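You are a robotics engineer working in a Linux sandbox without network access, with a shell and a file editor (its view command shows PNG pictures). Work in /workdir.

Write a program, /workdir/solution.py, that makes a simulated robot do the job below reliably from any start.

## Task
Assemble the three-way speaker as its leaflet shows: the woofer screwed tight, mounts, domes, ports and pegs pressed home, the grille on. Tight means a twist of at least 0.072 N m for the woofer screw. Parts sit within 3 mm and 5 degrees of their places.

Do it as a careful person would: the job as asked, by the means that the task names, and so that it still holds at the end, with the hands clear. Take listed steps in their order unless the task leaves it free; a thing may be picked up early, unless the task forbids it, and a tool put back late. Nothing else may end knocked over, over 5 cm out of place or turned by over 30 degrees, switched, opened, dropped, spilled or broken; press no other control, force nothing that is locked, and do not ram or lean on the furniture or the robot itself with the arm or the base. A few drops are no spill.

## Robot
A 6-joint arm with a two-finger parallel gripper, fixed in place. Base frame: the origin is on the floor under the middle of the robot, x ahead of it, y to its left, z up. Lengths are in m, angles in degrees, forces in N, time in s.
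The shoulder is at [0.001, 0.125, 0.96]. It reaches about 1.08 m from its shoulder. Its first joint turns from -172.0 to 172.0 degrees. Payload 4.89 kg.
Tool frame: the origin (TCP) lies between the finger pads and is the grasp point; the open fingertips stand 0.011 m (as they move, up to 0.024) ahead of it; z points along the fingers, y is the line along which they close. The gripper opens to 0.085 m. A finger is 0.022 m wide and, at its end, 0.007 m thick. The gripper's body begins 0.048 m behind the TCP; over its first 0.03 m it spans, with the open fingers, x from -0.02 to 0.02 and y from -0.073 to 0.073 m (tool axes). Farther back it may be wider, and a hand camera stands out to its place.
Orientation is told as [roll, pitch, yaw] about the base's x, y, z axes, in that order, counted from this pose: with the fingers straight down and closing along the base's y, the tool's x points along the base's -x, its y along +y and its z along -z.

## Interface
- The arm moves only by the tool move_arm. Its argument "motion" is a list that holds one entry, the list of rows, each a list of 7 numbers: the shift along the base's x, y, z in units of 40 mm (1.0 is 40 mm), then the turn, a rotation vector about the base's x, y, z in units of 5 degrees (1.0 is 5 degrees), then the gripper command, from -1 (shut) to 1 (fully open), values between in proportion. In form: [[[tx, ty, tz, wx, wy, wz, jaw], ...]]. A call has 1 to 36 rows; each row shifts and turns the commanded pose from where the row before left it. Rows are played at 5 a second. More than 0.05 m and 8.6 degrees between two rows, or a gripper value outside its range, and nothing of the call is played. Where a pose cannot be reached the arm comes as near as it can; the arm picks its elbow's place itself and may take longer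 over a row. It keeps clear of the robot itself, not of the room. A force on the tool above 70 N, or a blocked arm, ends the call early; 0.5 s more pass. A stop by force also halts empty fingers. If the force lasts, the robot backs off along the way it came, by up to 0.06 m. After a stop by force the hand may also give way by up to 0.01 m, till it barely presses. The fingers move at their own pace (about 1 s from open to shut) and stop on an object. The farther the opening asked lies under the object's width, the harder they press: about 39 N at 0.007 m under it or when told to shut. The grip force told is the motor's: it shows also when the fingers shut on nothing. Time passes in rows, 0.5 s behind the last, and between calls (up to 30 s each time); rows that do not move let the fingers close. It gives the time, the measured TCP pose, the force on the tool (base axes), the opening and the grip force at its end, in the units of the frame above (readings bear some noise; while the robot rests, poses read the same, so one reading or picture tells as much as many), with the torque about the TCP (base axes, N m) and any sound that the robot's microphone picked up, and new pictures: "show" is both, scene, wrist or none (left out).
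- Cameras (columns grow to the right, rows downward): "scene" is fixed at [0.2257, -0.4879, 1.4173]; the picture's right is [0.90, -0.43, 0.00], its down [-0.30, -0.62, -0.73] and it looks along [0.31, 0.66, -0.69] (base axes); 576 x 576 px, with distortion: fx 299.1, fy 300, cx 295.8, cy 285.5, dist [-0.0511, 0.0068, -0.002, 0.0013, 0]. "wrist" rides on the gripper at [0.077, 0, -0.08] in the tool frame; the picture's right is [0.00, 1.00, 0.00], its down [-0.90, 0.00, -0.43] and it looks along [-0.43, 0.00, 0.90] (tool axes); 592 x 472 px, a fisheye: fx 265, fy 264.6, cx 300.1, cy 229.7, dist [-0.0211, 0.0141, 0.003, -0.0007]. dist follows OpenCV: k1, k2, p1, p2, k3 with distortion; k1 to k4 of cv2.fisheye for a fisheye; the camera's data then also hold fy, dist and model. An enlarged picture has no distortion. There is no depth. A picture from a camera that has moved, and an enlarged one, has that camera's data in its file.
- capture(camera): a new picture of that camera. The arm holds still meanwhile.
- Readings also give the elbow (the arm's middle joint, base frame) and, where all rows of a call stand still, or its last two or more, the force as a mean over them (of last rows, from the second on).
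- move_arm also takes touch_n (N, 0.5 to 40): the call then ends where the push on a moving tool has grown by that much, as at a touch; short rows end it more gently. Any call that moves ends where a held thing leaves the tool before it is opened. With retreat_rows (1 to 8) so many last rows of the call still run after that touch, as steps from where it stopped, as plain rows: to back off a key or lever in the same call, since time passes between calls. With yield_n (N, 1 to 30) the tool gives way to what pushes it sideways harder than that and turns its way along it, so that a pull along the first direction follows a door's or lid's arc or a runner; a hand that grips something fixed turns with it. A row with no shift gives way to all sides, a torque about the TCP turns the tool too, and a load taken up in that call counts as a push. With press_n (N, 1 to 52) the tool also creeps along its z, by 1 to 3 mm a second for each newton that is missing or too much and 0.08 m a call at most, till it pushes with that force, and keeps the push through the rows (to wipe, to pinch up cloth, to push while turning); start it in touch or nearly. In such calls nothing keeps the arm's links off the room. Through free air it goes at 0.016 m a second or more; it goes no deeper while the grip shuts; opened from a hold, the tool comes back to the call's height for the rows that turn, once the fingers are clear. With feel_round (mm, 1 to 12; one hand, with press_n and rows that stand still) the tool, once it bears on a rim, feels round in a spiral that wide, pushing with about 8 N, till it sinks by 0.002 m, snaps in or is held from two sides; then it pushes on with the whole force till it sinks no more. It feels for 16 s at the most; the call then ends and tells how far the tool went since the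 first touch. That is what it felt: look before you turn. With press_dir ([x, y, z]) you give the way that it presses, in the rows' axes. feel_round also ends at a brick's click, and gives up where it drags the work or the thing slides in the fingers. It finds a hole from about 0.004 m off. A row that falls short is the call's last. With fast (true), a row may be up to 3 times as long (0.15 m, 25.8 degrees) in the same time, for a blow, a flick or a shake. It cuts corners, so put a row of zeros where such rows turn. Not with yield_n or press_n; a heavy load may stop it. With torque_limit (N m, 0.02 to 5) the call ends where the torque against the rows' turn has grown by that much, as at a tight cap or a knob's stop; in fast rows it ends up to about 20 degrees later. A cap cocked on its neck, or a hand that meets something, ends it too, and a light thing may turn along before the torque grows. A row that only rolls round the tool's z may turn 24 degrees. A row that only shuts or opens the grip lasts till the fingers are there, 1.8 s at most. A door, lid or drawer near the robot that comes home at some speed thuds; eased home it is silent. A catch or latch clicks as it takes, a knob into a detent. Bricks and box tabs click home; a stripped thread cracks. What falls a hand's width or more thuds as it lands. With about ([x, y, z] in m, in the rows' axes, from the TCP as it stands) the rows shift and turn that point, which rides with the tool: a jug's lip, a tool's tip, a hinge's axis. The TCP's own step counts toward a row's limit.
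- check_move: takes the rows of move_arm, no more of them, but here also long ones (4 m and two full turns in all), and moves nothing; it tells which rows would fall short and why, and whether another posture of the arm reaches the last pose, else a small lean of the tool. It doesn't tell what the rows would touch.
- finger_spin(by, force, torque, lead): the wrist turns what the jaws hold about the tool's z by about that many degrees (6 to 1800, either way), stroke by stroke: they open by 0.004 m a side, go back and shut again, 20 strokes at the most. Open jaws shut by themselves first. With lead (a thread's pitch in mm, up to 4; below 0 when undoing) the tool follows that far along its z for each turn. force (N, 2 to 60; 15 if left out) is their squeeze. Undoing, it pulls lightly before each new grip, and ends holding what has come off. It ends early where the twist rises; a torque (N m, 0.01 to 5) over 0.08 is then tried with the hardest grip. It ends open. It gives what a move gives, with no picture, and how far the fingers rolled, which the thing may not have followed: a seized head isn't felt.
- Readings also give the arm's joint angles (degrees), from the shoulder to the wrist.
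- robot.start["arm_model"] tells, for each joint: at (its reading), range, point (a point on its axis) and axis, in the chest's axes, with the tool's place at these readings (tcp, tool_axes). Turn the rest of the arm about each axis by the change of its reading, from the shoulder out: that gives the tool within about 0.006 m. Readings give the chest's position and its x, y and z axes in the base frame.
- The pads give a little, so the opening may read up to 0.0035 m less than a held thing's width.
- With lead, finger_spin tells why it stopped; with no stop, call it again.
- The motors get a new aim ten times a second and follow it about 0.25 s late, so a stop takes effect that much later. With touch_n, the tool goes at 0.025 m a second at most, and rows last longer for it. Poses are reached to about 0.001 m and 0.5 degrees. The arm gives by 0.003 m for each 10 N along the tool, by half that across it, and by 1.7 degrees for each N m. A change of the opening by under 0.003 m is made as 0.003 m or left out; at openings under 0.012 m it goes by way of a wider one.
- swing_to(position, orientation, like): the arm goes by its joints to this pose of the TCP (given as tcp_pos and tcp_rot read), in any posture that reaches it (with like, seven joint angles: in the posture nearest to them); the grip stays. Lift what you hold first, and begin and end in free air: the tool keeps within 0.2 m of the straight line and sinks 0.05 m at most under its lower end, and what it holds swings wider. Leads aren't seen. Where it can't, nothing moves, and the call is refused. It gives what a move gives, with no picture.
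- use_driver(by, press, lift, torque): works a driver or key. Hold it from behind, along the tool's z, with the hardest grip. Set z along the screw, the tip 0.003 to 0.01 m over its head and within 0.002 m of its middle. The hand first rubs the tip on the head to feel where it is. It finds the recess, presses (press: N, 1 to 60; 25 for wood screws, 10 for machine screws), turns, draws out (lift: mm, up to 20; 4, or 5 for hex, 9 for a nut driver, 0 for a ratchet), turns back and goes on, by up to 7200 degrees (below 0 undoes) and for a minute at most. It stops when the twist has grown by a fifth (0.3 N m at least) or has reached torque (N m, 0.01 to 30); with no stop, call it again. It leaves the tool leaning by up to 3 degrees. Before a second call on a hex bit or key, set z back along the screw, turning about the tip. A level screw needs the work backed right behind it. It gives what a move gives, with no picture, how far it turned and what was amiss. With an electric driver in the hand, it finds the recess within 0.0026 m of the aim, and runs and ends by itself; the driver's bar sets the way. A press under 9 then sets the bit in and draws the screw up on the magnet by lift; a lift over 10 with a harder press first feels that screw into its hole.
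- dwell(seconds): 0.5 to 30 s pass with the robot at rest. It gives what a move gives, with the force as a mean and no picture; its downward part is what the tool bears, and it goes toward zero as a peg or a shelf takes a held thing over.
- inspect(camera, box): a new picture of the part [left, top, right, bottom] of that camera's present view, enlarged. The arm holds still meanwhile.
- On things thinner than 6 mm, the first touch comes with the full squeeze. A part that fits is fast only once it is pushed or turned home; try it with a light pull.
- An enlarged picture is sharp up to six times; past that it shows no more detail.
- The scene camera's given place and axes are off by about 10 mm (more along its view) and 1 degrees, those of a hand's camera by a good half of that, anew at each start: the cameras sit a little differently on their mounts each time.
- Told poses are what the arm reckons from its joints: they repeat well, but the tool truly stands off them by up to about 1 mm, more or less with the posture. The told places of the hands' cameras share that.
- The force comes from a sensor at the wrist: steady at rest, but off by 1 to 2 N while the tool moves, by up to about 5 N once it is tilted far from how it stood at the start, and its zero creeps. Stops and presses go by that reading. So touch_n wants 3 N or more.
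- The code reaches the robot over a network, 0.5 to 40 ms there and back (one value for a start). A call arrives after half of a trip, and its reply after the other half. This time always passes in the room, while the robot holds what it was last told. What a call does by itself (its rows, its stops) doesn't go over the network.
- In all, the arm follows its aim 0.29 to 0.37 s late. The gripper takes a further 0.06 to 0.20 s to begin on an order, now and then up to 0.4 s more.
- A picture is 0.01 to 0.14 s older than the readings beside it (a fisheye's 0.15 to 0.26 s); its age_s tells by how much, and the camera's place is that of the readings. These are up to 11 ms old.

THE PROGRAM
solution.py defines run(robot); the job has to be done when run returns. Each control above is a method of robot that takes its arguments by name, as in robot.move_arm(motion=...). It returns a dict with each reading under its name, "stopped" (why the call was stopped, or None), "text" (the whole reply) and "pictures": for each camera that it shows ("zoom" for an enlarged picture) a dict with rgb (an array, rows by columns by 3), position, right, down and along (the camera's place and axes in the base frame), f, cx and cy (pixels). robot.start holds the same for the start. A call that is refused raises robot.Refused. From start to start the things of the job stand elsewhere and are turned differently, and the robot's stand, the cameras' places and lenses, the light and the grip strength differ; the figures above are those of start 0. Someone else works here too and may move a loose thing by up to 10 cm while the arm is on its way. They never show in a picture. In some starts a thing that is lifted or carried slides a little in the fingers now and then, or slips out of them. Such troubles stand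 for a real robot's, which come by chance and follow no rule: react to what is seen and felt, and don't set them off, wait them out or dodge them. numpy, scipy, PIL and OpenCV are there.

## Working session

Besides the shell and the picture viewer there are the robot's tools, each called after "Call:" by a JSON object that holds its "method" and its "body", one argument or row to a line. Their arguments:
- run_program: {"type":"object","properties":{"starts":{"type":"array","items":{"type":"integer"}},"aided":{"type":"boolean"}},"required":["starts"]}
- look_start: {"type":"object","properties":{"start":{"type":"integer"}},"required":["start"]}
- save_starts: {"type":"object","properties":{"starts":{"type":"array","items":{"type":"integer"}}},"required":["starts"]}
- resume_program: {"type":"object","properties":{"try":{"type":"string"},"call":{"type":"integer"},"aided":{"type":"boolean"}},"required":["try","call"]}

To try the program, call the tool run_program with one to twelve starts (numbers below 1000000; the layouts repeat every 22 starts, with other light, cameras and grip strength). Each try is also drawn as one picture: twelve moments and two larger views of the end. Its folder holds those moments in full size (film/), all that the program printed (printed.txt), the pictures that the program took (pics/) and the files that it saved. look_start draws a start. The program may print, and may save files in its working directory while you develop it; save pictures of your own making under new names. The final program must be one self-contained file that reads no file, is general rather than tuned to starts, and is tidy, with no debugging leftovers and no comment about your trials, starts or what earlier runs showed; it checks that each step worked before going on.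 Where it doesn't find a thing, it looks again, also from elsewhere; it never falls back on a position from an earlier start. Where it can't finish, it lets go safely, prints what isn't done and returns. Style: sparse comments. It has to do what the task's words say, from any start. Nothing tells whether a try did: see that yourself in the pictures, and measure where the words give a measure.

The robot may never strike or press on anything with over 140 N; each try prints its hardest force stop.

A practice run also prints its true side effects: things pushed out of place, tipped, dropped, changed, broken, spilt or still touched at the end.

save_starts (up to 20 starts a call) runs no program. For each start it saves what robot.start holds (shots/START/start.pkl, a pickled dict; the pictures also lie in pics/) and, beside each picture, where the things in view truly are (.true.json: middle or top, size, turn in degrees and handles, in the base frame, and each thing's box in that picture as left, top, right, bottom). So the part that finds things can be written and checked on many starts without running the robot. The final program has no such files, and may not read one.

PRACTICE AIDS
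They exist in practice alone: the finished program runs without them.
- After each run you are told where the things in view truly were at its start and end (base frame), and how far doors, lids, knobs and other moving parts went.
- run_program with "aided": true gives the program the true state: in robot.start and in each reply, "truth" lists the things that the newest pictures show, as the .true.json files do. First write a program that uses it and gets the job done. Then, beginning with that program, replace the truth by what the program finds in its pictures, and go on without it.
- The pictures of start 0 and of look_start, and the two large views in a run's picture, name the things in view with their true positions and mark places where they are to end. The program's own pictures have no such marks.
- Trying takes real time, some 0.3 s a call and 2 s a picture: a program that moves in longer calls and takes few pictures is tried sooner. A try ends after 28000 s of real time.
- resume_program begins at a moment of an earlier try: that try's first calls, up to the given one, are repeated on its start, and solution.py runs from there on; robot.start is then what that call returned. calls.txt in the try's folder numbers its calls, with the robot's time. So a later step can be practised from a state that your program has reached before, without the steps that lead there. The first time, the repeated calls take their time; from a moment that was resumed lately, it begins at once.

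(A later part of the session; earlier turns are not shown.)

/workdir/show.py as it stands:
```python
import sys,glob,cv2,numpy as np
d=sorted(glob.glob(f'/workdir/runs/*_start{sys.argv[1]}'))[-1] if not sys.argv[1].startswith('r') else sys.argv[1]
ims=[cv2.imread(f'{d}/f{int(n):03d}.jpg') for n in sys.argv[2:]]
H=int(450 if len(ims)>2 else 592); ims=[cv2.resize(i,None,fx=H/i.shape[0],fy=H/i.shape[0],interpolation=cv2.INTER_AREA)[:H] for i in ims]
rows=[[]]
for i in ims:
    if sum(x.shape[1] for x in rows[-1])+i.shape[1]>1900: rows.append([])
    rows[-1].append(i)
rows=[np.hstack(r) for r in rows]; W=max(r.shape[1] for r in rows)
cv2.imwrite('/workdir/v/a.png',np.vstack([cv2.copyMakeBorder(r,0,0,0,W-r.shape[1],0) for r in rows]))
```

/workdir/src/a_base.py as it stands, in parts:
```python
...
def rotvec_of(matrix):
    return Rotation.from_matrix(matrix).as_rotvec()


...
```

```bash
cd /workdir; cut -c1-170 runs/026_start34/log.txt | grep -v cand | sed -n '/screw 3 set/,$p' | head -130; cut -c1-150 runs/026_start28/log.txt | grep -v cand | tail -22
```

```text
 191.6   200 ===== screw 3 set in
 191.6   201 plan screw direct False cost 0.58/3.20 grasp 0.55 w 9/20 lean 0>0 r 0.55>0.59 z 723.6
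 195.9   204    #24 examine screw q 0.42 d [-1.    2.12  0.  ] rot [-0.   -0.   -2.93]
 201.6   206 grip screw width 0.0087 miss [-0.31  0.43  0.28] left 0 air 0.1985
 210.6   213 plan screw direct True cost 1.96/2.87 grasp 0.50 w 9/20 lean 67>15 r 0.59>0.69 z 792.1
 218.1   217    #25 examine screw q 0.28 d [ 0.41 -0.26  0.  ] rot [ 0.   -0.    1.36]
 223.9   219 grip screw width 0.0087 miss [-0.6   0.21  0.27] left 0 air 0.2625
 232.8   227    #26 regauge screw q 0.8 d [-0.09  0.72  0.32] rot [ 3.73 -0.51 -0.04]
 232.8   227    #27 register woofer q 0.83 d [-0.25 -0.14  0.2 ] rot [-0.    0.   -0.06]
 234.1   229    #28 regauge screw q 0.82 d [ 0.05 -0.12 -0.03] rot [-0.68  0.17  0.01]
 234.1   230    #29 register woofer q 0.9 d [0.42 0.13 0.23] rot [0.   0.   0.02]
 236.3   232    move {'touch_n': 6} | stopped in row 7: touch |  F [-0.4, -1.7, 0.6] err [ 0.03 -0.31  7.99]
 236.3   232 insert screw left 7.986 of 7.5 off [ 0.03 -0.31  7.99] [-0.4, -1.7, 0.6]
 236.3   233    #30 regauge screw q 0.88 d [ 0.01 -0.02 -0.01] rot [-0.08  0.13  0.  ]
 236.3   234    #31 register woofer q 0.58 d [-1.1  -2.54 -1.12] rot [ 0.    0.   -0.07]
 236.3   234 rim 1.487 [ 1.88  0.6  17.49]
 237.6   237    #32 regauge screw q 0.85 d [ 0.07  0.03 -0.01] rot [ 0.36  0.01 -0.  ]
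 237.6   237    #33 register woofer q 0.6 d [-0.01  0.14  0.08] rot [-0.   -0.   -0.02]
 239.7   239    move {'touch_n': 6} | stopped in row 6: touch |  F [-0.3, -1.0, 0.5] err [0.4  0.17 7.45]
 239.7   239 insert screw left 7.453 of 7.5 off [0.4  0.17 7.45] [-0.3, -1.0, 0.5]
 239.7   241    #34 regauge screw q 0.87 d [-0.01  0.03  0.04] rot [-0.02 -0.01  0.  ]
 239.7   241    #35 register woofer q 0.56 d [-0.21 -0.31 -0.13] rot [ 0.    0.   -0.03]
 239.7   241 rim 0.04267 [ 0.3   0.29 16.04]
 241.0   244    #36 regauge screw q 0.87 d [-0.   -0.1  -0.08] rot [-0.25  0.07  0.  ]
 241.0   244    #37 register woofer q 0.57 d [0.12 0.23 0.14] rot [ 0.   -0.   -0.02]
 243.3   246    move {'touch_n': 6} | stopped in row 7: touch |  F [-0.2, -0.9, 0.4] err [-0.24 -0.49  7.12]
 243.3   246 insert screw left 7.123 of 7.5 off [-0.24 -0.49  7.12] [-0.2, -0.9, 0.4]
 243.3   248    #38 regauge screw q 0.82 d [0.02 0.02 0.01] rot [ 0.06 -0.06 -0.  ]
 243.3   248    #39 register woofer q 0.58 d [-0.21 -0.2  -0.08] rot [-0.    0.   -0.05]
 243.3   248 rim -0.4704 [-0.07  0.12 15.53]
 244.6   251    #40 regauge screw q 0.83 d [-0.03  0.01 -0.  ] rot [0.03 0.11 0.  ]
 244.6   251    #41 register woofer q 0.59 d [-0.06 -0.1   0.02] rot [ 0.   -0.   -0.01]
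 246.9   253    move {'touch_n': 6} | stopped in row 7: touch |  F [0.1, -1.3, 0.6] err [0.26 0.03 7.44]
 246.9   253 insert screw left 7.441 of 7.5 off [0.26 0.03 7.44] [0.1, -1.3, 0.6]
 246.9   255    #42 regauge screw q 0.85 d [-0.01  0.03  0.03] rot [ 0.02 -0.05 -0.  ]
 246.9   255    #43 register woofer q 0.59 d [-0.13  0.1   0.06] rot [ 0.    0.   -0.03]
 246.9   255 rim -0.2955 [-0.42  0.03 15.7 ]
 248.2   258    #44 regauge screw q 0.83 d [-0.01 -0.05 -0.05] rot [-0.06  0.11  0.  ]
 248.2   258    #45 register woofer q 0.58 d [0.34 0.18 0.14] rot [-0.    0.    0.02]
 250.2   260    move {'touch_n': 6} | stopped in row 6: touch |  F [0.0, -0.6, 0.4] err [ 0.   -0.04  7.09]
 250.2   260 insert screw left 7.087 of 7.5 off [ 0.   -0.04  7.09] [0.0, -0.6, 0.4]
 250.2   262    #46 regauge screw q 0.87 d [0.03 0.03 0.02] rot [ 0.12 -0.03 -0.  ]
 250.2   262    #47 register woofer q 0.54 d [-0.07 -0.06  0.02] rot [ 0.   -0.   -0.01]
 250.2   262 rim -0.337 [ 0.29  0.35 15.66]
 264.7   278 plan screw direct True cost 1.63/2.54 grasp 0.50 w 9/20 lean 67>15 r 0.59>0.69 z 791.7
 266.8   280    #48 examine screw q 0.31 d [-0.12 -1.64 -0.  ] rot [ 0.   -0.   -0.68]
 272.5   284 grip screw width 0.0087 miss [-0.62 -0.11  0.1 ] left 0 air 0.2624
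 281.6   298    #49 regauge screw q 0.72 d [0.2  0.31 0.1 ] rot [ 1.85 -0.79 -0.03]
 281.6   298    #50 register woofer q 0.64 d [2.02 1.35 0.9 ] rot [-0.  -0.   0.1]
 282.9   301    #51 regauge screw q 0.83 d [ 0.01  0.19 -0.01] rot [ 1.56 -0.32 -0.03]
 282.9   301    #52 register woofer q 0.89 d [-1.36  0.56  0.02] rot [ 0.   -0.   -0.02]
 285.8   304 insert screw left 0 of 7.5 off [ 0.57 -0.31  0.39] [-0.2, -0.5, 0.2]
 288.0   308    #53 register woofer q 0.85 d [ 0.18  0.26 -0.11] rot [0.   0.   0.04]
 288.0   308    #54 sight screw q 0.83 d [ 0.06 -0.06 -0.15] rot [ 0.08  0.47 -0.  ] [-0.05 -0.    4.35]
 288.0   308 checkpoint 16
 288.0   308 ===== screw 4 set in
 288.0   309 plan screw direct False cost 0.35/2.94 grasp 0.25 w 9/20 lean 0>0 r 0.76>0.59 z 723.6
 292.2   313    #55 examine screw q 0.36 d [0.1  0.94 0.  ] rot [ 0.   -0.    5.84]
 296.5   315    move {'touch_n': 4} | stopped in row 9: touch |  F [-0.5, 0.0, 0.8] err [0.51 0.54 1.37]
 297.9   317 grip screw width 0.0087 miss [-0.74  0.1   0.2 ] left 1.375 air 0.1987
 308.1   329    move {'touch_n': 4} | stopped in row 9: touch |  F [-0.5, 0.3, 0.6] err [0.45 0.08 0.64]
 310.5   331 plan screw direct True cost 1.78/2.62 grasp 0.50 w 9/20 lean 67>15 r 0.59>0.76 z 792.5
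 315.0   335    #56 examine screw q 0.36 d [ 1.11 -1.04 -0.  ] rot [ 0.   -0.   -2.09]
 320.7   338 grip screw width 0.0087 miss [-0.38  0.79  0.93] left 0 air 0.2624
 327.3   348    #57 regauge screw q 0.89 d [-0.39 -0.04 -0.24] rot [-1.78  3.76 -0.07]
 327.3   348    #58 register woofer q 0.82 d [ 0.18 -0.1   0.24] rot [ 0.   -0.    0.05]
 328.6   351    #59 regauge screw q 0.84 d [-0.13  0.05 -0.04] rot [-0.32  0.68 -0.02]
 328.6   351    #60 register woofer q 0.86 d [ 0.53  0.14 -0.34] rot [-0.   -0.    0.02]
 331.5   355 insert screw left 0 of 7.5 off [-0.03  0.72 -0.52] [-0.4, 0.5, 0.1]
 333.6   359    #61 register woofer q 0.86 d [-0.41 -0.25  0.46] rot [-0.    0.    0.05]
 333.6   359    #62 sight screw q 0.85 d [ 0.16 -0.1   0.13] rot [0.49 0.76 0.  ] [ 0.   -0.03  4.63]
 333.6   359 checkpoint 15
 333.6   359 ===== screw 1 tight
 346.4   369    #63 register woofer q 0.87 d [-0.29  0.16 -0.23] rot [ 0.   0.  -0.1]
 346.4   369    #64 sight screw q 0.73 d [ 0.   -0.34 -0.39] rot [-0.53 -0.34  0.  ] [-0.35 -0.18  4.31]
 346.4   369 tighten: sweep 337.5 lean 0
 356.3   385 stroke 338 None 0.0087 [-0.02, -0.06, 0.02] [0.1, 0.0, 0.0] None
 364.4   398 stroke 338 None 0.0087 [-0.05, -0.04, 0.01] [-1.9, -3.1, -0.1] None
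 372.2   414 stroke 338 None 0.0087 [-0.11, -0.01, 0.01] [-0.9, -2.8, -0.3] None
 381.0   431 stroke 338 None 0.0087 [-0.05, 0.0, 0.01] [-1.1, -2.9, 0.1] None
 389.0   447 stroke 338 None 0.0087 [-0.03, 0.02, -0.01] [0.0, 0.0, 0.2] None
 397.2   461 stroke 338 None 0 [-0.08, -0.06, 0.02] [1.2, -1.4, 4.6] None
 400.6   466    #65 register woofer q 0.94 d [ 0.02  0.03 -0.36] rot [-0.   -0.   -0.03]
 400.6   466    #66 sight screw q 0.78 d [-0.18 -0.01 -1.47] rot [ 0.11 -0.01  0.  ] [-0.09  0.15 -0.47]
 411.3   474    #67 register woofer q 0.94 d [ 0.13 -0.03  0.07] rot [-0.   -0.   -0.05]
 411.3   474    #68 sight screw q 0.77 d [-0.1   0.15 -0.21] rot [-0.67 -0.13 -0.  ] [-0.11  0.24 -0.68]
 411.3   474 tighten: sweep 337.5 lean 0
 419.6   486    move {'torque_limit': 0.075, 'fast': True} | stopped in row 13: the torque grew by the amount asked |  F [-0.5, -0.3, 0.2] err [-0.1  0.1 -0.2]
 419.6   486 stroke 171 stopped in row 13: the torque grew by the amount asked; the  0.0084 [0.04, -0.08, -0.03] [-0.5, -0.3, 0.2] None
 423.7   491    move {'torque_limit': 0.082, 'fast': True} | stopped in row 14: the torque grew by the amount asked |  F [-0.5, 0.1, 0.2] err [-0.2  0.1  0. ]
 423.7   491 stroke 5 stopped in row 14: the torque grew by the amount asked; the  0.0087 [-0.03, -0.08, -0.04] [-0.5, 0.1, 0.2] None
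 426.3   495    #69 register woofer q 0.88 d [-0.13 -0.15 -0.24] rot [-0.   -0.   -0.02]
 426.3   495    #70 sight screw q 0.82 d [-0.01  0.19 -1.53] rot [-0.53 -0.15 -0.  ] [ 0.08  0.04 -0.53]
 426.3   495 checkpoint 14
 426.3   495 ===== screw 2 tight
 429.1   499    #71 register woofer q 0.97 d [0.   0.1  0.17] rot [ 0.   -0.   -0.01]
 429.1   499    #72 sight screw q 0.82 d [ 0.19  0.09 -0.48] rot [0.09 0.02 0.  ] [ 0.22 -0.07  4.23]
 429.1   499 tighten: sweep 330 lean 0
 438.3   509 stroke 330 None 0.0087 [-0.04, -0.04, 0.02] [-0.4, 0.2, 0.1] None
 446.8   520    move {'torque_limit': 0.075, 'fast': True} | stopped in row 33: the torque grew by the amount asked |  F [-1.6, -0.2, -0.1] err [-0.2  0.1 -1.4]
 446.8   520 stroke 302 stopped in row 33: the torque grew by the amount asked; the  0.0087 [-0.03, -0.09, -0.01] [-1.6, -0.2, -0.1] None
 453.6   527 stroke 40 None 0.0087 [-0.09, -0.11, 0.0] [-0.7, 0.4, -0.3] None
 457.4   532    move {'torque_limit': 0.075, 'fast': True} | stopped in row 12: the torque grew by the amount asked |  F [-0.4, 0.7, -0.1] err [-0.3  0.1 -1.4]
 457.4   532 stroke 111 stopped in row 12: the torque grew by the amount asked; the  0.0087 [-0.09, -0.06, 0.0] [-0.4, 0.7, -0.1] None
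 462.3   539 stroke 40 None 0.0087 [-0.12, -0.03, 0.04] [-0.1, 0.7, 0.1] None
 465.3   544    move {'torque_limit': 0.075, 'fast': True} | stopped in row 10: the torque grew by the amount asked |  F [-0.9, 0.4, -0.4] err [-0.5  0.2 -1.4]
 465.3   544 stroke 62 stopped in row 10: the torque grew by the amount asked; the  0.0087 [-0.09, -0.02, 0.0] [-0.9, 0.4, -0.4] None
 469.9   550 stroke 40 None 0.0087 [-0.13, -0.08, 0.01] [-0.6, 0.7, 0.1] None
 473.1   555    move {'torque_limit': 0.075, 'fast': True} | stopped in row 10: the torque grew by the amount asked |  F [-0.9, 0.5, 0.1] err [-0.5  0.  -1.3]
 473.1   555 stroke 57 stopped in row 10: the torque grew by the amount asked; the  0.0087 [-0.07, -0.13, 0.0] [-0.9, 0.5, 0.1] None
 477.9   562 stroke 40 None 0.0087 [-0.07, -0.06, 0.01] [-0.3, 0.3, -0.4] None
 481.6   570    move {'torque_limit': 0.075, 'fast': True} | stopped in row 9: the torque grew by the amount asked |  F [-0.1, -0.2, -0.1] err [-1.2 -0.4 -1.3]
 481.6   570 stroke 76 stopped in row 9: the torque grew by the amount asked; the c 0.0087 [-0.02, -0.02, -0.03] [-0.1, -0.2, -0.1] None
 486.4   580    move {'torque_limit': 0.082, 'fast': True} | stopped in row 17: the torque grew by the amount asked |  F [-0.6, 0.6, 0.3] err [-1.1 -0.3 -1.3]
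 486.4   580 stroke 35 stopped in row 17: the torque grew by the amount asked; the  0.0093 [-0.07, -0.04, -0.03] [-0.6, 0.6, 0.3] None
 489.1   586    #73 register woofer q 0.96 d [-0.67 -0.08  0.03] rot [-0.    0.   -0.18]
 489.1   586    #74 sight screw q 0.76 d [-0.04 -0.07  0.97] rot [ 0.26 -0.02 -0.  ] [-0.04  0.02  1.97]
 491.6   589    #75 register woofer q 0.98 d [-0.08 -0.17  0.  ] rot [ 0.   -0.   -0.09]
 491.6   589    #76 sight screw q 0.77 d [0.17 0.04 0.21] rot [-0.09  0.18  0.  ] [ 0.05 -0.08  2.19]
 491.6   589 tighten: sweep 330 lean 0
 500.4   599 stroke 330 None 0.0087 [-0.08, -0.06, 0.02] [-0.4, 0.3, 0.1] None
 508.6   610 stroke 330 None 0.0087 [-0.11, -0.08, 0.01] [-0.4, 0.6, 0.1] None
 517.8   621 stroke 330 None 0.0087 [-0.12, -0.1, 0.0] [-0.7, 0.5, 0.3] None
 523.6   627    move {'torque_limit': 0.075, 'fast': True} | stopped in row 23: the torque grew by the amount asked |  F [-0.2, -0.1, 0.3] err [-0.1 -0.3 -0.3]
 523.6   627 stroke 54 stopped in row 23: the torque grew by the amount asked; the  0.0087 [-0.12, -0.1, 0.0] [-0.2, -0.1, 0.3] None
 528.4   633    move {'torque_limit': 0.082, 'fast': True} | stopped in row 13: the torque grew by the amount asked |  F [-0.2, 0.2, 0.2] err [-0.1 -0.1 -0.2]
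 528.4   633 stroke 23 stopped in row 13: the torque grew by the amount asked; the  0.0087 [-0.05, -0.02, -0.04] [-0.2, 0.2, 0.2] None
 530.8   637    #77 register woofer q 0.98 d [-0.28 -0.05 -0.09] rot [ 0.    0.   -0.15]
 530.8   637    #78 sight screw q 0.78 d [ 0.05 -0.06 -1.45] rot [-0.29 -0.06 -0.  ] [-0.06 -0.12 -0.45]
 530.8   638 checkpoint 13
 249.2   253    #35 register woofer q 0.41 d [-0.7   0.36  0.14] rot [0.  0.  0.3]
 257.6   264    #36 regauge screw q 0.83 d [0.05 0.05 0.03] rot [ 0.37 -0.23  0.  ]
 257.6   264    #37 register woofer q 0.64 d [-1.88 -0.18 -0.6 ] rot [-0.    0.   -0.08]
 258.9   267    #38 regauge screw q 0.75 d [-0.09 -0.04 -0.03] rot [-0.07  0.53 -0.  ]
 258.9   267    #39 register woofer q 0.32 d [ 0.   -0.06  0.15] rot [-0.  0. -0.]
 258.9   267    #40 register woofer q 0.28 d [-0.01 -0.12  0.16] rot [-0.    0.   -0.03]
 267.5   279    #41 regauge screw q 0.82 d [0.09 0.03 0.03] rot [ 0.3  -0.49  0.01]
 267.5   279    #42 register woofer q 0.64 d [-1.88 -0.56 -0.71] rot [ 0.    0.   -0.07]
 268.8   282    #43 regauge screw q 0.81 d [-0.09 -0.   -0.02] rot [-0.2   0.49 -0.  ]
 268.8   282    #44 register woofer q 0.22 d [ 0.15 -0.04  0.19] rot [-0.   -0.   -0.01]
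 268.8   282    #45 register woofer q 0.22 d [ 0.24 -0.16  0.1 ] rot [-0.    0.   -0.12]
 277.3   295    #46 regauge screw q 0.83 d [0.06 0.01 0.01] rot [-0.11 -0.45  0.  ]
 277.3   295    #47 register woofer q 0.62 d [-1.56 -0.26 -0.55] rot [ 0.   -0.   -0.11]
 278.7   298    #48 regauge screw q 0.74 d [-0.07 -0.02 -0.01] rot [ 0.11  0.43 -0.  ]
 278.7   298    #49 register woofer q 0.34 d [-0.08 -0.01  0.09] rot [ 0.   -0.    0.01]
 278.7   299    #50 register woofer q 0.39 d [-0.15  0.25  0.14] rot [ 0.   -0.    0.33]
 287.1   311    #51 regauge screw q 0.83 d [0.06 0.03 0.03] rot [ 0.13 -0.35  0.01]
 287.1   311    #52 register woofer q 0.62 d [-1.61 -0.38 -0.63] rot [-0.   -0.   -0.08]
 288.4   314    #53 regauge screw q 0.79 d [-0.05 -0.04 -0.01] rot [-0.23  0.24 -0.  ]
 288.4   314    #54 register woofer q 0.25 d [-0.02  0.04  0.08] rot [-0.  0.  0.]
 288.4   314    #55 register woofer q 0.28 d [-0.07  0.23  0.09] rot [ 0.   -0.    0.12]
 299.9   329    move {'touch_n': 4} | stopped in row 8: touch |  F [-1.1, 2.1, 0.6] err [0.41 0.34 2.59]
```

```bash
cd /workdir; cut -c1-170 runs/026_start34/log.txt | grep -v 'cand\|  move' | sed -n '/screw 3 tight/,$p' | head -70; python3 show.py 34 29 31 39 50; cp v/a.png v/b.png; python3 show.py 28 35 37 39 44
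```

```text
 530.8   638 ===== screw 3 tight
 533.8   641    #79 register woofer q 0.98 d [-0.01 -0.28  0.1 ] rot [ 0.   -0.    0.01]
 533.8   641    #80 sight screw q 0.77 d [-0.02  0.41 -0.4 ] rot [ 0.02  0.01 -0.  ] [0.28 0.24 3.96]
 533.8   641 tighten: sweep 337.5 lean 0
 543.3   650 stroke 308 stopped in row 18: the torque grew by the amount asked; the  0.0087 [-0.06, -0.08, 0.0] [-0.3, 0.4, 0.4] None
 550.1   658 stroke 40 None 0.0087 [-0.02, -0.09, 0.02] [-0.5, 0.3, -0.3] None
 553.9   665 stroke 86 stopped in row 10: the torque grew by the amount asked; the  0.0087 [-0.08, -0.05, -0.01] [-0.1, 0.5, 0.4] None
 558.5   673 stroke 40 None 0.0087 [-0.1, -0.16, 0.01] [-1.2, 0.8, 0.4] None
 562.2   680 stroke 78 stopped in row 9: the torque grew by the amount asked; the c 0.0087 [0.02, -0.12, 0.0] [-0.9, 0.0, 0.7] None
 566.8   689 stroke 40 None 0.0087 [-0.05, -0.1, 0.04] [-0.5, 0.4, 0.2] None
 570.7   698 stroke 105 stopped in row 11: the torque grew by the amount asked; the  0.0087 [-0.11, -0.09, 0.02] [-0.6, 0.9, 0.7] None
 575.8   709 stroke 30 stopped in row 17: the torque grew by the amount asked; the  0.0087 [-0.06, -0.05, -0.03] [-0.4, 0.7, 0.6] None
 577.9   714    #81 register woofer q 0.92 d [0.05 0.29 0.11] rot [-0.    0.   -0.14]
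 577.9   714    #82 sight screw q 0.75 d [0.   0.24 1.34] rot [-0.15  0.25  0.  ] [0.16 0.16 2.34]
 580.2   717    #83 register woofer q 0.96 d [0.04 0.01 0.01] rot [-0.    0.   -0.02]
 580.2   717    #84 sight screw q 0.78 d [-0.17 -0.17 -0.4 ] rot [ 0.81 -0.07 -0.  ] [0.04 0.27 1.94]
 580.2   717 tighten: sweep 337.5 lean 0
 590.3   729 stroke 331 stopped in row 18: the torque grew by the amount asked; the  0.0093 [-0.06, -0.09, 0.0] [-0.3, 0.4, 0.1] None
 598.0   743 stroke 39 stopped in row 28: the torque grew by the amount asked; the  0.0093 [-0.09, -0.07, -0.02] [-0.1, 1.0, 0.3] None
 600.0   747    #85 register woofer q 0.9 d [-0.03 -0.31 -0.06] rot [ 0.   -0.   -0.07]
 600.0   747    #86 sight screw q 0.76 d [-0.05  0.31  0.28] rot [-0.21  0.16  0.  ] [0.18 0.21 1.28]
 602.5   750    #87 register woofer q 0.97 d [-0.14  0.07 -0.05] rot [-0.    0.   -0.03]
 602.5   750    #88 sight screw q 0.69 d [0.11 0.01 0.18] rot [ 0.28  0.25 -0.  ] [0.27 0.19 1.46]
 602.5   750 tighten: sweep 337.5 lean 0
 612.2   760 stroke 338 None 0.0087 [-0.07, -0.03, 0.01] [-0.5, 0.5, -0.1] None
 620.9   772 stroke 338 None 0.0087 [-0.05, -0.11, 0.01] [-0.6, 0.4, 0.2] None
 628.7   782 stroke 338 None 0.0087 [-0.01, -0.1, -0.01] [-0.3, 0.5, -0.5] None
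 635.1   788 stroke 114 stopped in row 24: the held thing left the tool; the command 0 [-0.03, -0.04, 0.0] [0.2, 0.2, 0.7] None
 638.0   792    #89 register woofer q 0.85 d [-0.    0.18  0.04] rot [-0.    0.   -0.05]
 638.0   792    #90 sight screw q 0.71 d [ 0.22  0.09 -1.47] rot [-0.34  0.56  0.  ] [ 0.09 -0.08 -0.47]
 642.6   795    #91 register woofer q 0.99 d [ 0.18 -0.41  0.07] rot [-0.   -0.   -0.01]
 642.6   795    #92 sight screw q 0.73 d [-0.02  0.17 -0.18] rot [ 0.08 -0.21  0.  ] [ 0.25  0.01 -0.66]
 642.6   796 tighten: sweep 337.5 lean 0
 649.1   800 stroke 9 stopped in row 5: the torque grew by the amount asked; the c 0.0087 [-0.12, 0.01, -0.06] [0.0, 0.9, -0.4] None
 652.1   803 stroke 10 stopped in row 8: the torque grew by the amount asked; the c 0.0087 [-0.04, -0.06, -0.03] [0.0, 0.4, 0.2] None
 654.2   806    #93 register woofer q 0.97 d [-0.12 -0.08 -0.2 ] rot [ 0. -0.  0.]
 654.2   806    #94 sight screw q 0.79 d [ 0.19  0.32 -1.73] rot [0.04 0.1  0.  ] [ 0.37  0.04 -0.73]
 654.2   806 checkpoint 12
 654.2   806 ===== screw 4 tight
 656.9   809    #95 register woofer q 0.88 d [-0.01 -0.36  0.41] rot [-0.   -0.    0.01]
 656.9   809    #96 sight screw q 0.78 d [-0.12  1.01  0.06] rot [-1.43 -0.56  0.  ] [0.62 0.42 4.7 ]
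 656.9   810 tighten: sweep 337.5 lean 0
 666.0   819 stroke 338 None 0.0087 [0.06, -0.12, 0.0] [-1.9, 4.2, 0.2] None
 673.8   829 stroke 338 None 0.0087 [0.03, -0.04, 0.01] [-1.6, 4.3, 0.4] None
 682.1   840 stroke 338 None 0.0087 [0.05, -0.13, 0.02] [0.3, 2.9, -0.3] None
 690.4   852 stroke 338 None 0.0087 [0.02, -0.11, 0.01] [1.2, 4.2, 0.0] None
 700.2   867 stroke 338 None 0.0087 [0.07, -0.1, 0.01] [1.5, 3.3, 0.2] None
 708.6   880 stroke 338 None 0.0087 [0.04, -0.09, 0.02] [2.1, 3.8, 0.4] None
 714.9   887 stroke 150 stopped in row 27: the torque grew by the amount asked; the  0 [-0.09, 0.03, 0.01] [-0.6, 0.5, 4.0] None
 719.0   892 stroke 1 stopped in row 11: the torque grew by the amount asked; the  0 [-0.12, -0.03, 0.02] [-0.1, 1.1, 0.9] None
 721.2   895    #97 register woofer q 0.58 d [ 1.84 -0.01 -0.13] rot [-0.  0. -0.]
 721.2   895    #98 sight screw q 0.66 d [-0.28  0.47  0.99] rot [-0.62 -0.64 -0.  ] [0.2  0.34 1.99]
 723.0   898    #99 register woofer q 0.92 d [-1.46 -0.26  0.61] rot [-0.    0.    0.02]
 723.0   898    #100 sight screw q 0.75 d [ 0.09  0.51 -2.65] rot [-1.02 -0.16 -0.  ] [ 0.54  0.43 -0.65]
 723.0   898 tighten: sweep 337.5 lean 0
 729.6   902 stroke 5 stopped in row 5: the torque grew by the amount asked; the c 0.0087 [-0.06, -0.03, -0.01] [0.1, 1.3, 0.4] None
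 732.0   905 stroke 1 stopped in row 6: the torque grew by the amount asked; the c 0.0087 [-0.05, -0.06, -0.06] [-0.3, 0.5, 0.5] None
 734.1   908    #101 register woofer q 0.61 d [ 1.74  0.19 -0.09] rot [ 0. -0.  0.]
 734.1   908    #102 sight screw q 0.65 d [-0.18  0.57  0.93] rot [-0.68 -0.7  -0.  ] [0.34 0.3  1.93]
 735.8   910    #103 register woofer q 0.7 d [ 0.34 -0.02  0.27] rot [ 0.   -0.   -0.01]
 735.8   911    #104 sight screw q 0.69 d [-0.12  0.28  0.33] rot [-0.49 -0.11 -0.  ] [0.45 0.49 2.27]
 735.8   911 tighten: sweep 337.5 lean 0
 743.1   916 stroke 51 stopped in row 6: the held thing left the tool; the commande 0 [-0.03, 0.01, 0.01] [0.4, 0.4, 1.3] None
 745.3   919    #105 register woofer q 0.93 d [-2.39  0.01 -0.38] rot [ 0.   -0.   -0.07]
 745.3   919    #106 sight screw q 0.76 d [ 0.21  0.33 -0.59] rot [-0.75  0.23 -0.  ] [ 0.26 -0.03  0.41]
 748.3   922    #107 register woofer q 0.93 d [ 0.13 -0.22  0.12] rot [-0.   -0.    0.01]
 748.3   922    #108 sight screw q 0.77 d [-0.03  0.37  0.09] rot [-0.44 -0.16  0.  ] [0.5  0.14 0.49]
 748.3   922 tighten: sweep 337.5 lean 0
 755.8   927 stroke 80 stopped in row 7: the held thing left the tool; the commande 0 [-0.06, -0.04, 0.0] [0.3, 0.9, 1.2] None
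 758.0   930    #109 register woofer q 0.95 d [-0.19  0.31 -0.46] rot [-0.   -0.   -0.07]
```

View /workdir/v/b.png

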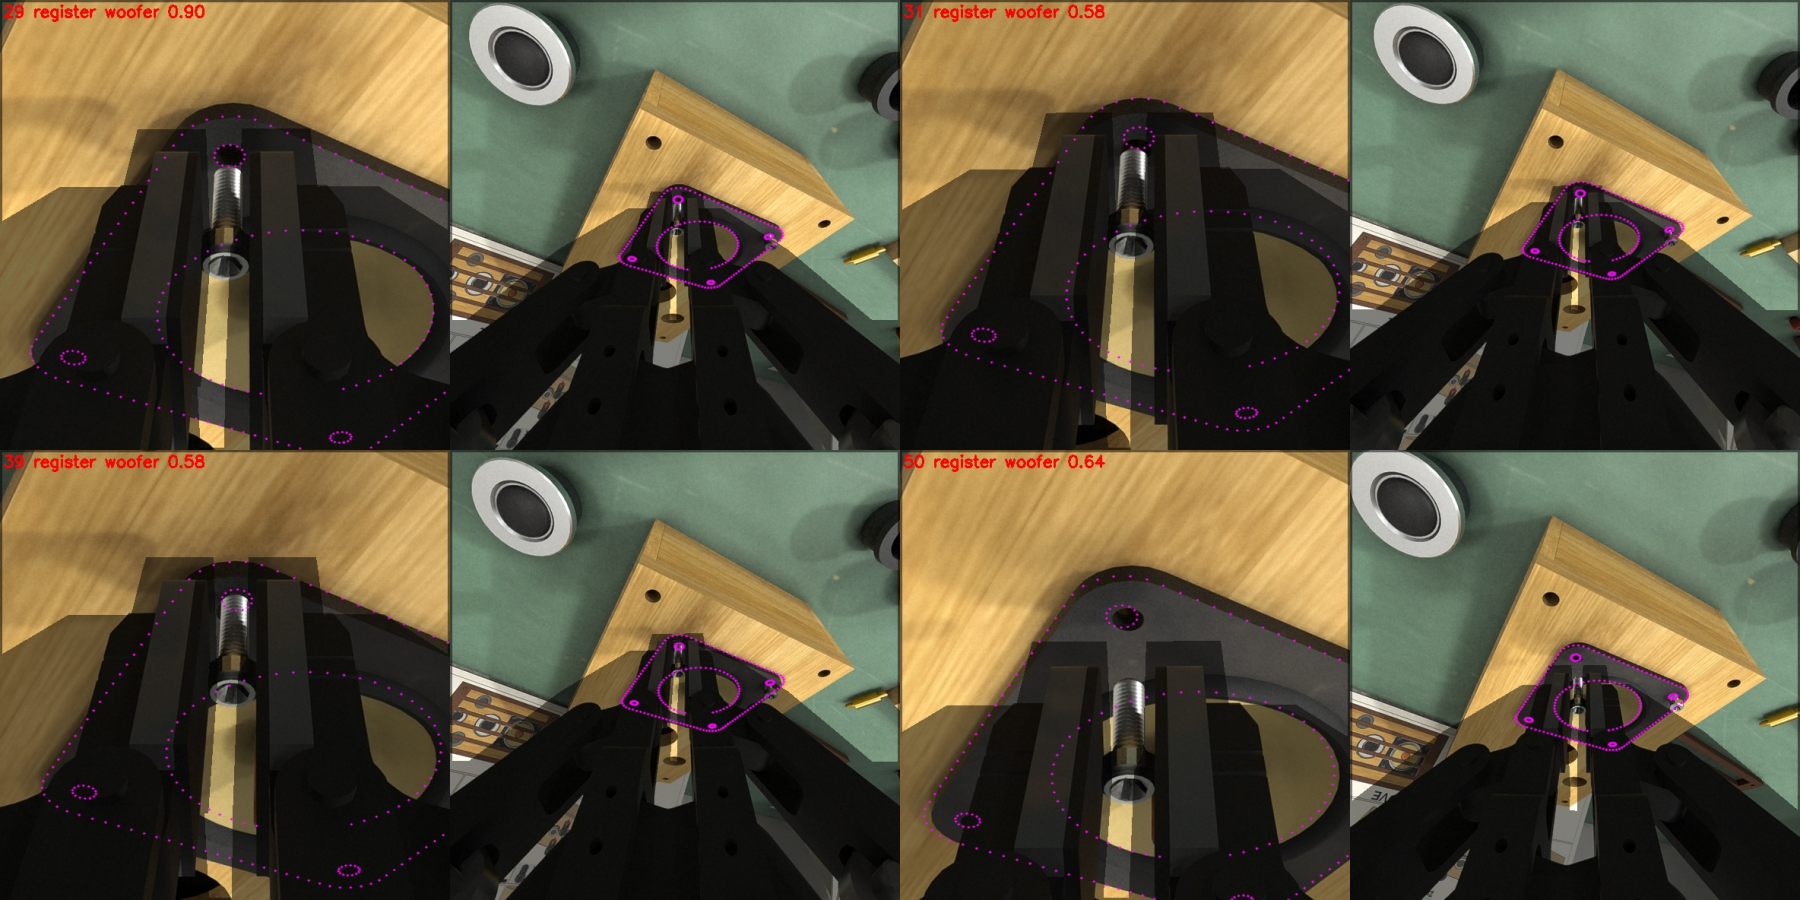

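View /workdir/v/a.png

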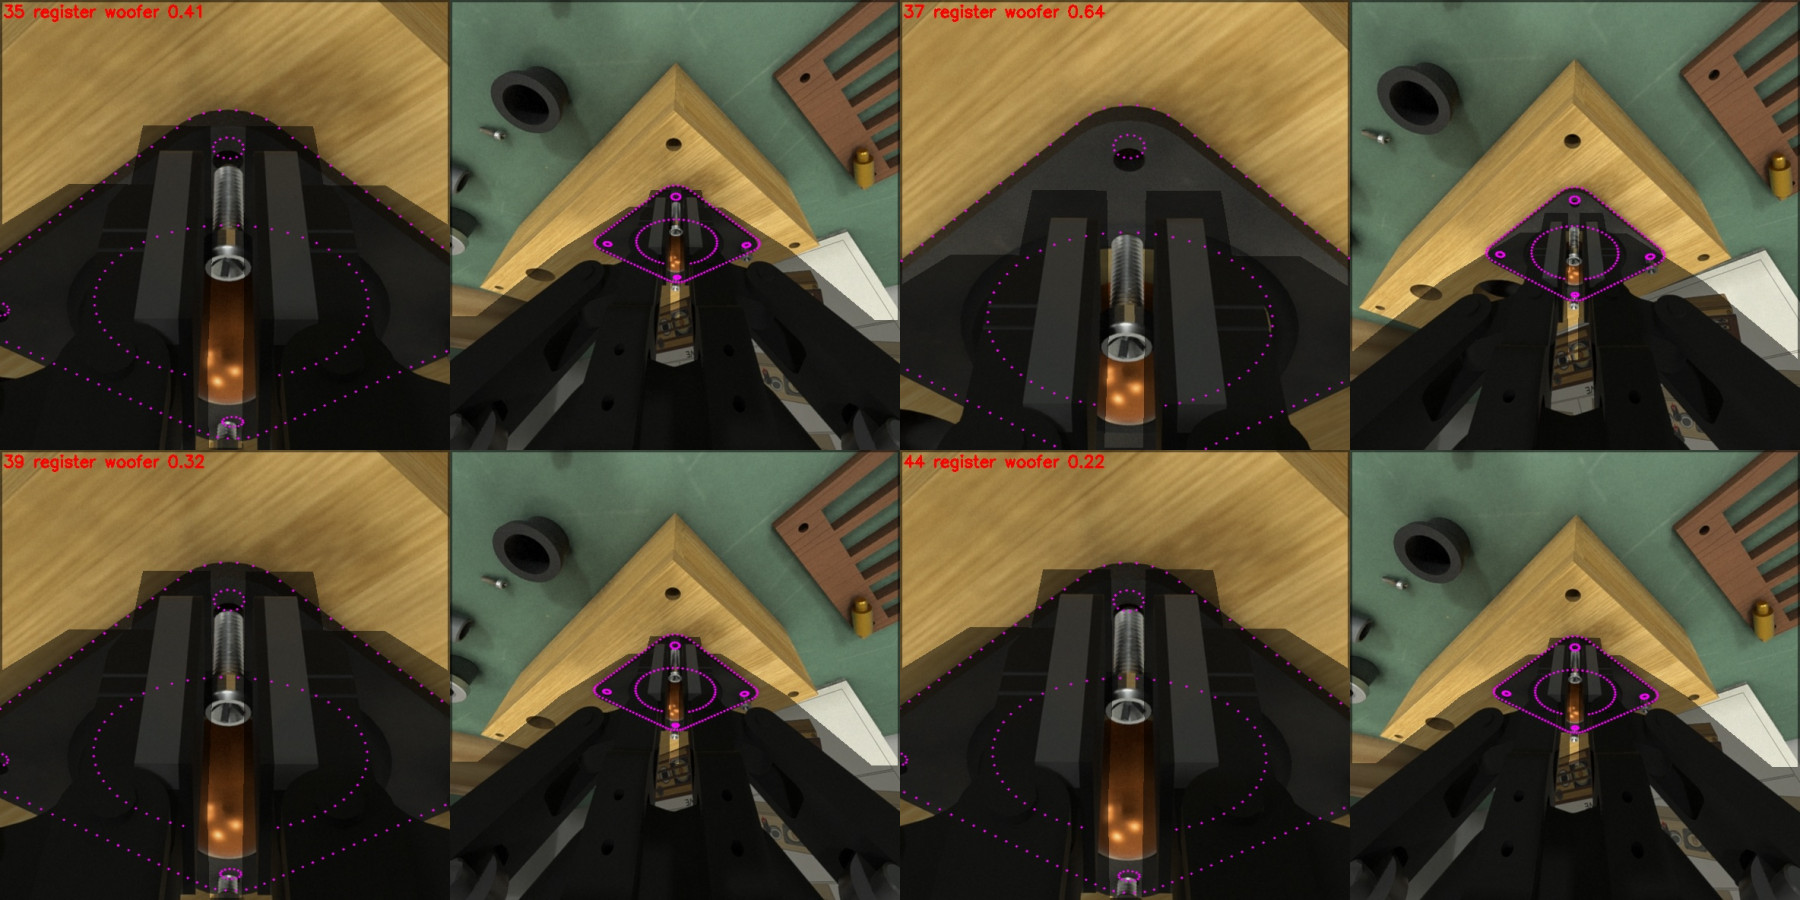

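```bash
cd /workdir; cat >> lib.py <<'EOF'
def load_moves(run):
    out=[]
    with open(f'{run}/moves.pkl','rb') as f:
        while True:
            try: out.append(pickle.load(f))
            except EOFError: return out
EOF
cat > t38.py <<'EOF'
from lib import *
np.set_printoptions(precision=2,suppress=True,linewidth=200)
M=load_moves(sys.argv[1]); e=np.zeros(3)
for m in M[int(sys.argv[2]):int(sys.argv[3])]:
    c=m['chain']; err=(m['T'][:3,3]-c[-1][:3,3])*1000; e=e+err if not m['stop'] else np.zeros(3)
    print(f"{m['t']:.1f} rows {len(c)-1:2d} move",(c[-1]-c[0])[:3,3]*1000,'err',err,'sum',e,'rot',np.degrees(rotvec_of(m['T'][:3,:3]@c[-1][:3,:3].T)),list(m['guards']),'STOP' if m['stop'] else '',m['F'])
EOF
python3 t38.py runs/026_start34 28 75
```

```text
122.6 rows  1 move [0. 0. 0.] err [ 0.1 -0.2  0.5] sum [ 0.1 -0.2  0.5] rot [-0.09 -0.04 -0.01] []  [0.4, -0.8, 1.4]
123.8 rows  3 move [ 0.  0. 60.] err [-0.7  0.3 -0.4] sum [-0.6  0.1  0.1] rot [0.09 0.04 0.01] []  [-0.4, -0.2, -4.4]
127.2 rows 14 move [-257.16   79.46   34.09] err [ 0.26 -0.06  0.61] sum [-0.34  0.04  0.71] rot [-0.18  0.36 -0.45] []  [0.1, -0.4, -3.9]
128.4 rows  2 move [  0.12   0.06 -14.49] err [ 0.48 -0.08 -0.47] sum [ 0.14 -0.03  0.25] rot [ 0.07 -0.19  0.37] []  [-0.3, -0.5, -3.3]
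132.1 rows  9 move [ -0.36  -0.36 -45.08] err [0.42 0.26 0.4 ] sum [0.55 0.23 0.65] rot [-0.01 -0.44  0.08] ['touch_n']  [-0.6, -0.3, -3.7]
133.3 rows  2 move [0. 0. 2.] err [ 0.04 -0.1  -0.21] sum [0.6  0.12 0.44] rot [ 0.01 -0.01 -0.  ] []  [-0.3, -1.1, -3.7]
135.3 rows  7 move [-0.45 -0.01 -4.93] err [-0.35 -0.19  0.73] sum [ 0.25 -0.07  1.17] rot [-0.2   0.26 -0.21] ['touch_n']  [-0.4, -0.5, -2.6]
136.3 rows  1 move [0. 0. 0.] err [0.  0.  0.1] sum [ 0.25 -0.07  1.27] rot [0. 0. 0.] []  [-0.2, -0.2, -0.1]
137.6 rows  3 move [ 0.  0. 47.] err [-0.4 -0.2 -0.2] sum [-0.15 -0.27  1.07] rot [0. 0. 0.] []  [-0.3, -0.2, -0.1]
139.4 rows  1 move [0. 0. 0.] err [ 0.28 -0.05  0.05] sum [ 0.13 -0.32  1.12] rot [-0.03 -0.01 -0.02] []  [-0.2, -0.7, 0.0]
145.6 rows 28 move [ -52.91 -170.9   -68.06] err [ 0.31 -0.   -0.04] sum [ 0.44 -0.32  1.08] rot [ 0.08 -0.07 -0.24] []  [0.7, -4.1, 3.8]
150.1 rows 10 move [ -2.63   1.19 -61.49] err [-0.2  -0.37  0.29] sum [ 0.24 -0.69  1.37] rot [ 0.06 -0.11  0.04] ['touch_n']  [0.1, -3.4, 6.2]
151.3 rows  1 move [0. 0. 0.] err [-0.2 -0.3  0. ] sum [ 0.04 -0.99  1.37] rot [ 0.16 -0.12  0.01] []  [-0.1, -3.9, 7.8]
152.5 rows  3 move [ 0.  0. 60.] err [-0.5  1.  -0.2] sum [-0.46  0.01  1.17] rot [-0.16  0.12 -0.01] []  [0.5, -4.3, 3.2]
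158.0 rows 24 move [ 44.09 233.1   55.  ] err [ 0.61 -0.1  -0.1 ] sum [ 0.15 -0.09  1.06] rot [-0.1  -0.02 -0.25] []  [-0.2, 1.3, 0.3]
159.3 rows  2 move [  0.14  -1.17 -13.04] err [ 0.26 -0.2   0.72] sum [ 0.41 -0.29  1.78] rot [ 0.04 -0.09  0.14] []  [-0.1, 1.1, 0.1]
162.2 rows 10 move [ -0.09   0.19 -12.02] err [ 0.14 -0.26 -0.64] sum [ 0.55 -0.55  1.14] rot [-0.37  0.25 -0.36] ['touch_n']  [-0.3, 0.7, 0.1]
163.4 rows  1 move [0. 0. 0.] err [0. 0. 0.] sum [ 0.55 -0.55  1.14] rot [0. 0. 0.] []  [-0.4, 0.7, 0.3]
164.4 rows  2 move [ 0.32  0.06 31.7 ] err [-0.12  0.04 -0.3 ] sum [ 0.43 -0.51  0.84] rot [ 0.16 -0.27 -0.05] []  [-0.3, 0.1, 0.1]
172.7 rows 30 move [ 152.87 -299.97  -57.97] err [-0.22 -0.34 -0.51] sum [ 0.21 -0.85  0.33] rot [-0.07  0.12  0.02] []  [1.0, 2.2, 2.5]
177.2 rows 10 move [ -0.85   0.33 -61.11] err [0.15 0.58 0.99] sum [ 0.37 -0.27  1.32] rot [-0.18  0.1  -0.03] ['touch_n']  [0.5, 2.0, 5.1]
178.8 rows  1 move [0. 0. 0.] err [0.  0.4 0.1] sum [0.37 0.13 1.42] rot [-0.01 -0.05  0.09] []  [0.5, 2.7, 6.0]
180.0 rows  3 move [ 0.  0. 60.] err [-0.2  0.2 -1.2] sum [0.17 0.33 0.22] rot [ 0.1  -0.03 -0.1 ] []  [1.1, 2.5, 2.3]
185.1 rows 22 move [-201.99  216.93   52.28] err [-0.01 -1.03 -0.28] sum [ 0.16 -0.71 -0.06] rot [-0.07 -0.2  -0.07] []  [-0.6, -1.0, 0.7]
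186.4 rows  2 move [  0.59   1.51 -13.48] err [0.5  0.08 0.01] sum [ 0.66 -0.62 -0.05] rot [-0.05  0.17 -0.1 ] []  [-0.4, -0.9, 0.3]
189.3 rows 10 move [ -0.25   0.22 -11.3 ] err [-0.29 -0.08 -0.7 ] sum [ 0.37 -0.7  -0.75] rot [ 0.12 -0.31 -0.08] ['touch_n']  [-0.4, -1.2, 0.5]
190.5 rows  1 move [0. 0. 0.] err [ 0.  -0.1  0. ] sum [ 0.37 -0.8  -0.75] rot [0. 0. 0.] []  [-0.4, -0.8, 0.5]
191.6 rows  2 move [-0.07  0.08 31.7 ] err [0.27 0.02 0.6 ] sum [ 0.64 -0.78 -0.15] rot [-0.07 -0.06 -0.03] []  [-0.5, -0.9, 0.3]
195.9 rows  9 move [ -53.8  -132.76  -55.05] err [-0.28 -0.13  0.29] sum [ 0.36 -0.91  0.14] rot [-0.04  0.09  0.14] []  [-0.1, 0.0, 0.3]
200.4 rows 10 move [ -0.89   2.56 -61.61] err [0.14 0.51 1.22] sum [ 0.5  -0.4   1.36] rot [-0.03  0.09  0.07] ['touch_n']  [-0.5, -0.2, 3.1]
201.6 rows  1 move [0. 0. 0.] err [0.  0.  0.1] sum [ 0.5  -0.4   1.46] rot [ 0.03 -0.09 -0.  ] []  [-0.5, 0.1, 3.2]
202.8 rows  3 move [ 0.  0. 60.] err [-0.4 -0.1 -1.9] sum [ 0.1  -0.5  -0.44] rot [-0.03  0.09  0.  ] []  [0.1, -0.2, -0.3]
205.2 rows  9 move [ 49.39 -17.69 -26.57] err [ 0.51 -0.11  0.37] sum [ 0.62 -0.62 -0.07] rot [ 0.21  0.24 -0.35] []  [-0.2, 0.1, 0.1]
208.3 rows  9 move [ -0.51   0.11 -32.37] err [-0.09 -0.01  0.57] sum [ 0.53 -0.63  0.5 ] rot [ 0.11 -0.26  0.06] ['touch_n']  [-0.1, -0.1, 2.2]
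209.4 rows  1 move [0. 0. 0.] err [ 0.3 -0.2 -0.1] sum [ 0.83 -0.83  0.4 ] rot [-0.04 -0.09  0.  ] []  [0.7, -0.4, 2.4]
210.6 rows  3 move [-0.24  0.1  50.  ] err [-0.86 -0.    0.  ] sum [-0.03 -0.83  0.4 ] rot [0. 0. 0.] []  [-0.6, -0.3, 0.1]
218.1 rows 33 move [ -5.42 -14.77   5.66] err [ 0.72 -0.13 -0.36] sum [ 0.69 -0.96  0.04] rot [ 0.15 -0.15 -0.13] []  [0.3, -3.9, 3.7]
222.5 rows 10 move [  0.18  -0.52 -61.44] err [ 0.2  -0.06  0.84] sum [ 0.9  -1.02  0.87] rot [-0.06 -0.14  0.13] ['touch_n']  [0.6, -4.0, 6.1]
223.9 rows  1 move [0. 0. 0.] err [-0.4 -0.1  0. ] sum [ 0.5  -1.12  0.87] rot [ 0.29 -0.07 -0.01] []  [0.4, -4.1, 7.2]
225.2 rows  3 move [ 0.  0. 60.] err [-0.4 -0.4 -1.3] sum [ 0.1  -1.52 -0.43] rot [-0.28  0.11  0.  ] []  [0.3, -4.4, 3.2]
232.8 rows 35 move [ 83.37 121.06  54.57] err [0.13 0.54 0.23] sum [ 0.22 -0.98 -0.2 ] rot [ 0.2  -0.01  0.04] []  [-0.2, -1.3, 0.3]
234.1 rows  2 move [ -0.19  -0.04 -13.73] err [ 0.32 -0.47  0.02] sum [ 0.55 -1.45 -0.18] rot [-0.04  0.01  0.03] []  [0.0, -0.8, 0.1]
236.3 rows 10 move [ -0.1    0.19 -11.59] err [ 0.03 -0.31  7.99] sum [0. 0. 0.] rot [-0.23  0.05 -0.  ] ['touch_n'] STOP [-0.4, -1.7, 0.6]
237.6 rows  2 move [0.   0.   3.51] err [ 0.3  -0.   -0.17] sum [ 0.3  -0.   -0.17] rot [ 0.03 -0.05 -0.08] []  [-0.2, -0.9, 0.1]
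239.7 rows 10 move [ -1.47  -4.2  -10.45] err [0.4  0.17 7.45] sum [0. 0. 0.] rot [0.05 0.18 0.08] ['touch_n'] STOP [-0.3, -1.0, 0.5]
241.0 rows  2 move [0.   0.   4.05] err [0.03 0.22 0.04] sum [0.03 0.22 0.04] rot [-0.   -0.03 -0.07] []  [-0.2, -0.7, 0.1]
243.3 rows 10 move [ -0.47  -0.9  -11.25] err [-0.24 -0.49  7.12] sum [0. 0. 0.] rot [ 0.15 -0.36 -0.29] ['touch_n'] STOP [-0.2, -0.9, 0.4]
```

Call:
{"method": "save_starts", "body": {
  "starts": [34,28]
}}

```text
shots/34: start.pkl, pics/000_scene.true.json, pics/000_wrist.true.json
shots/28: start.pkl, pics/000_scene.true.json, pics/000_wrist.true.json
```

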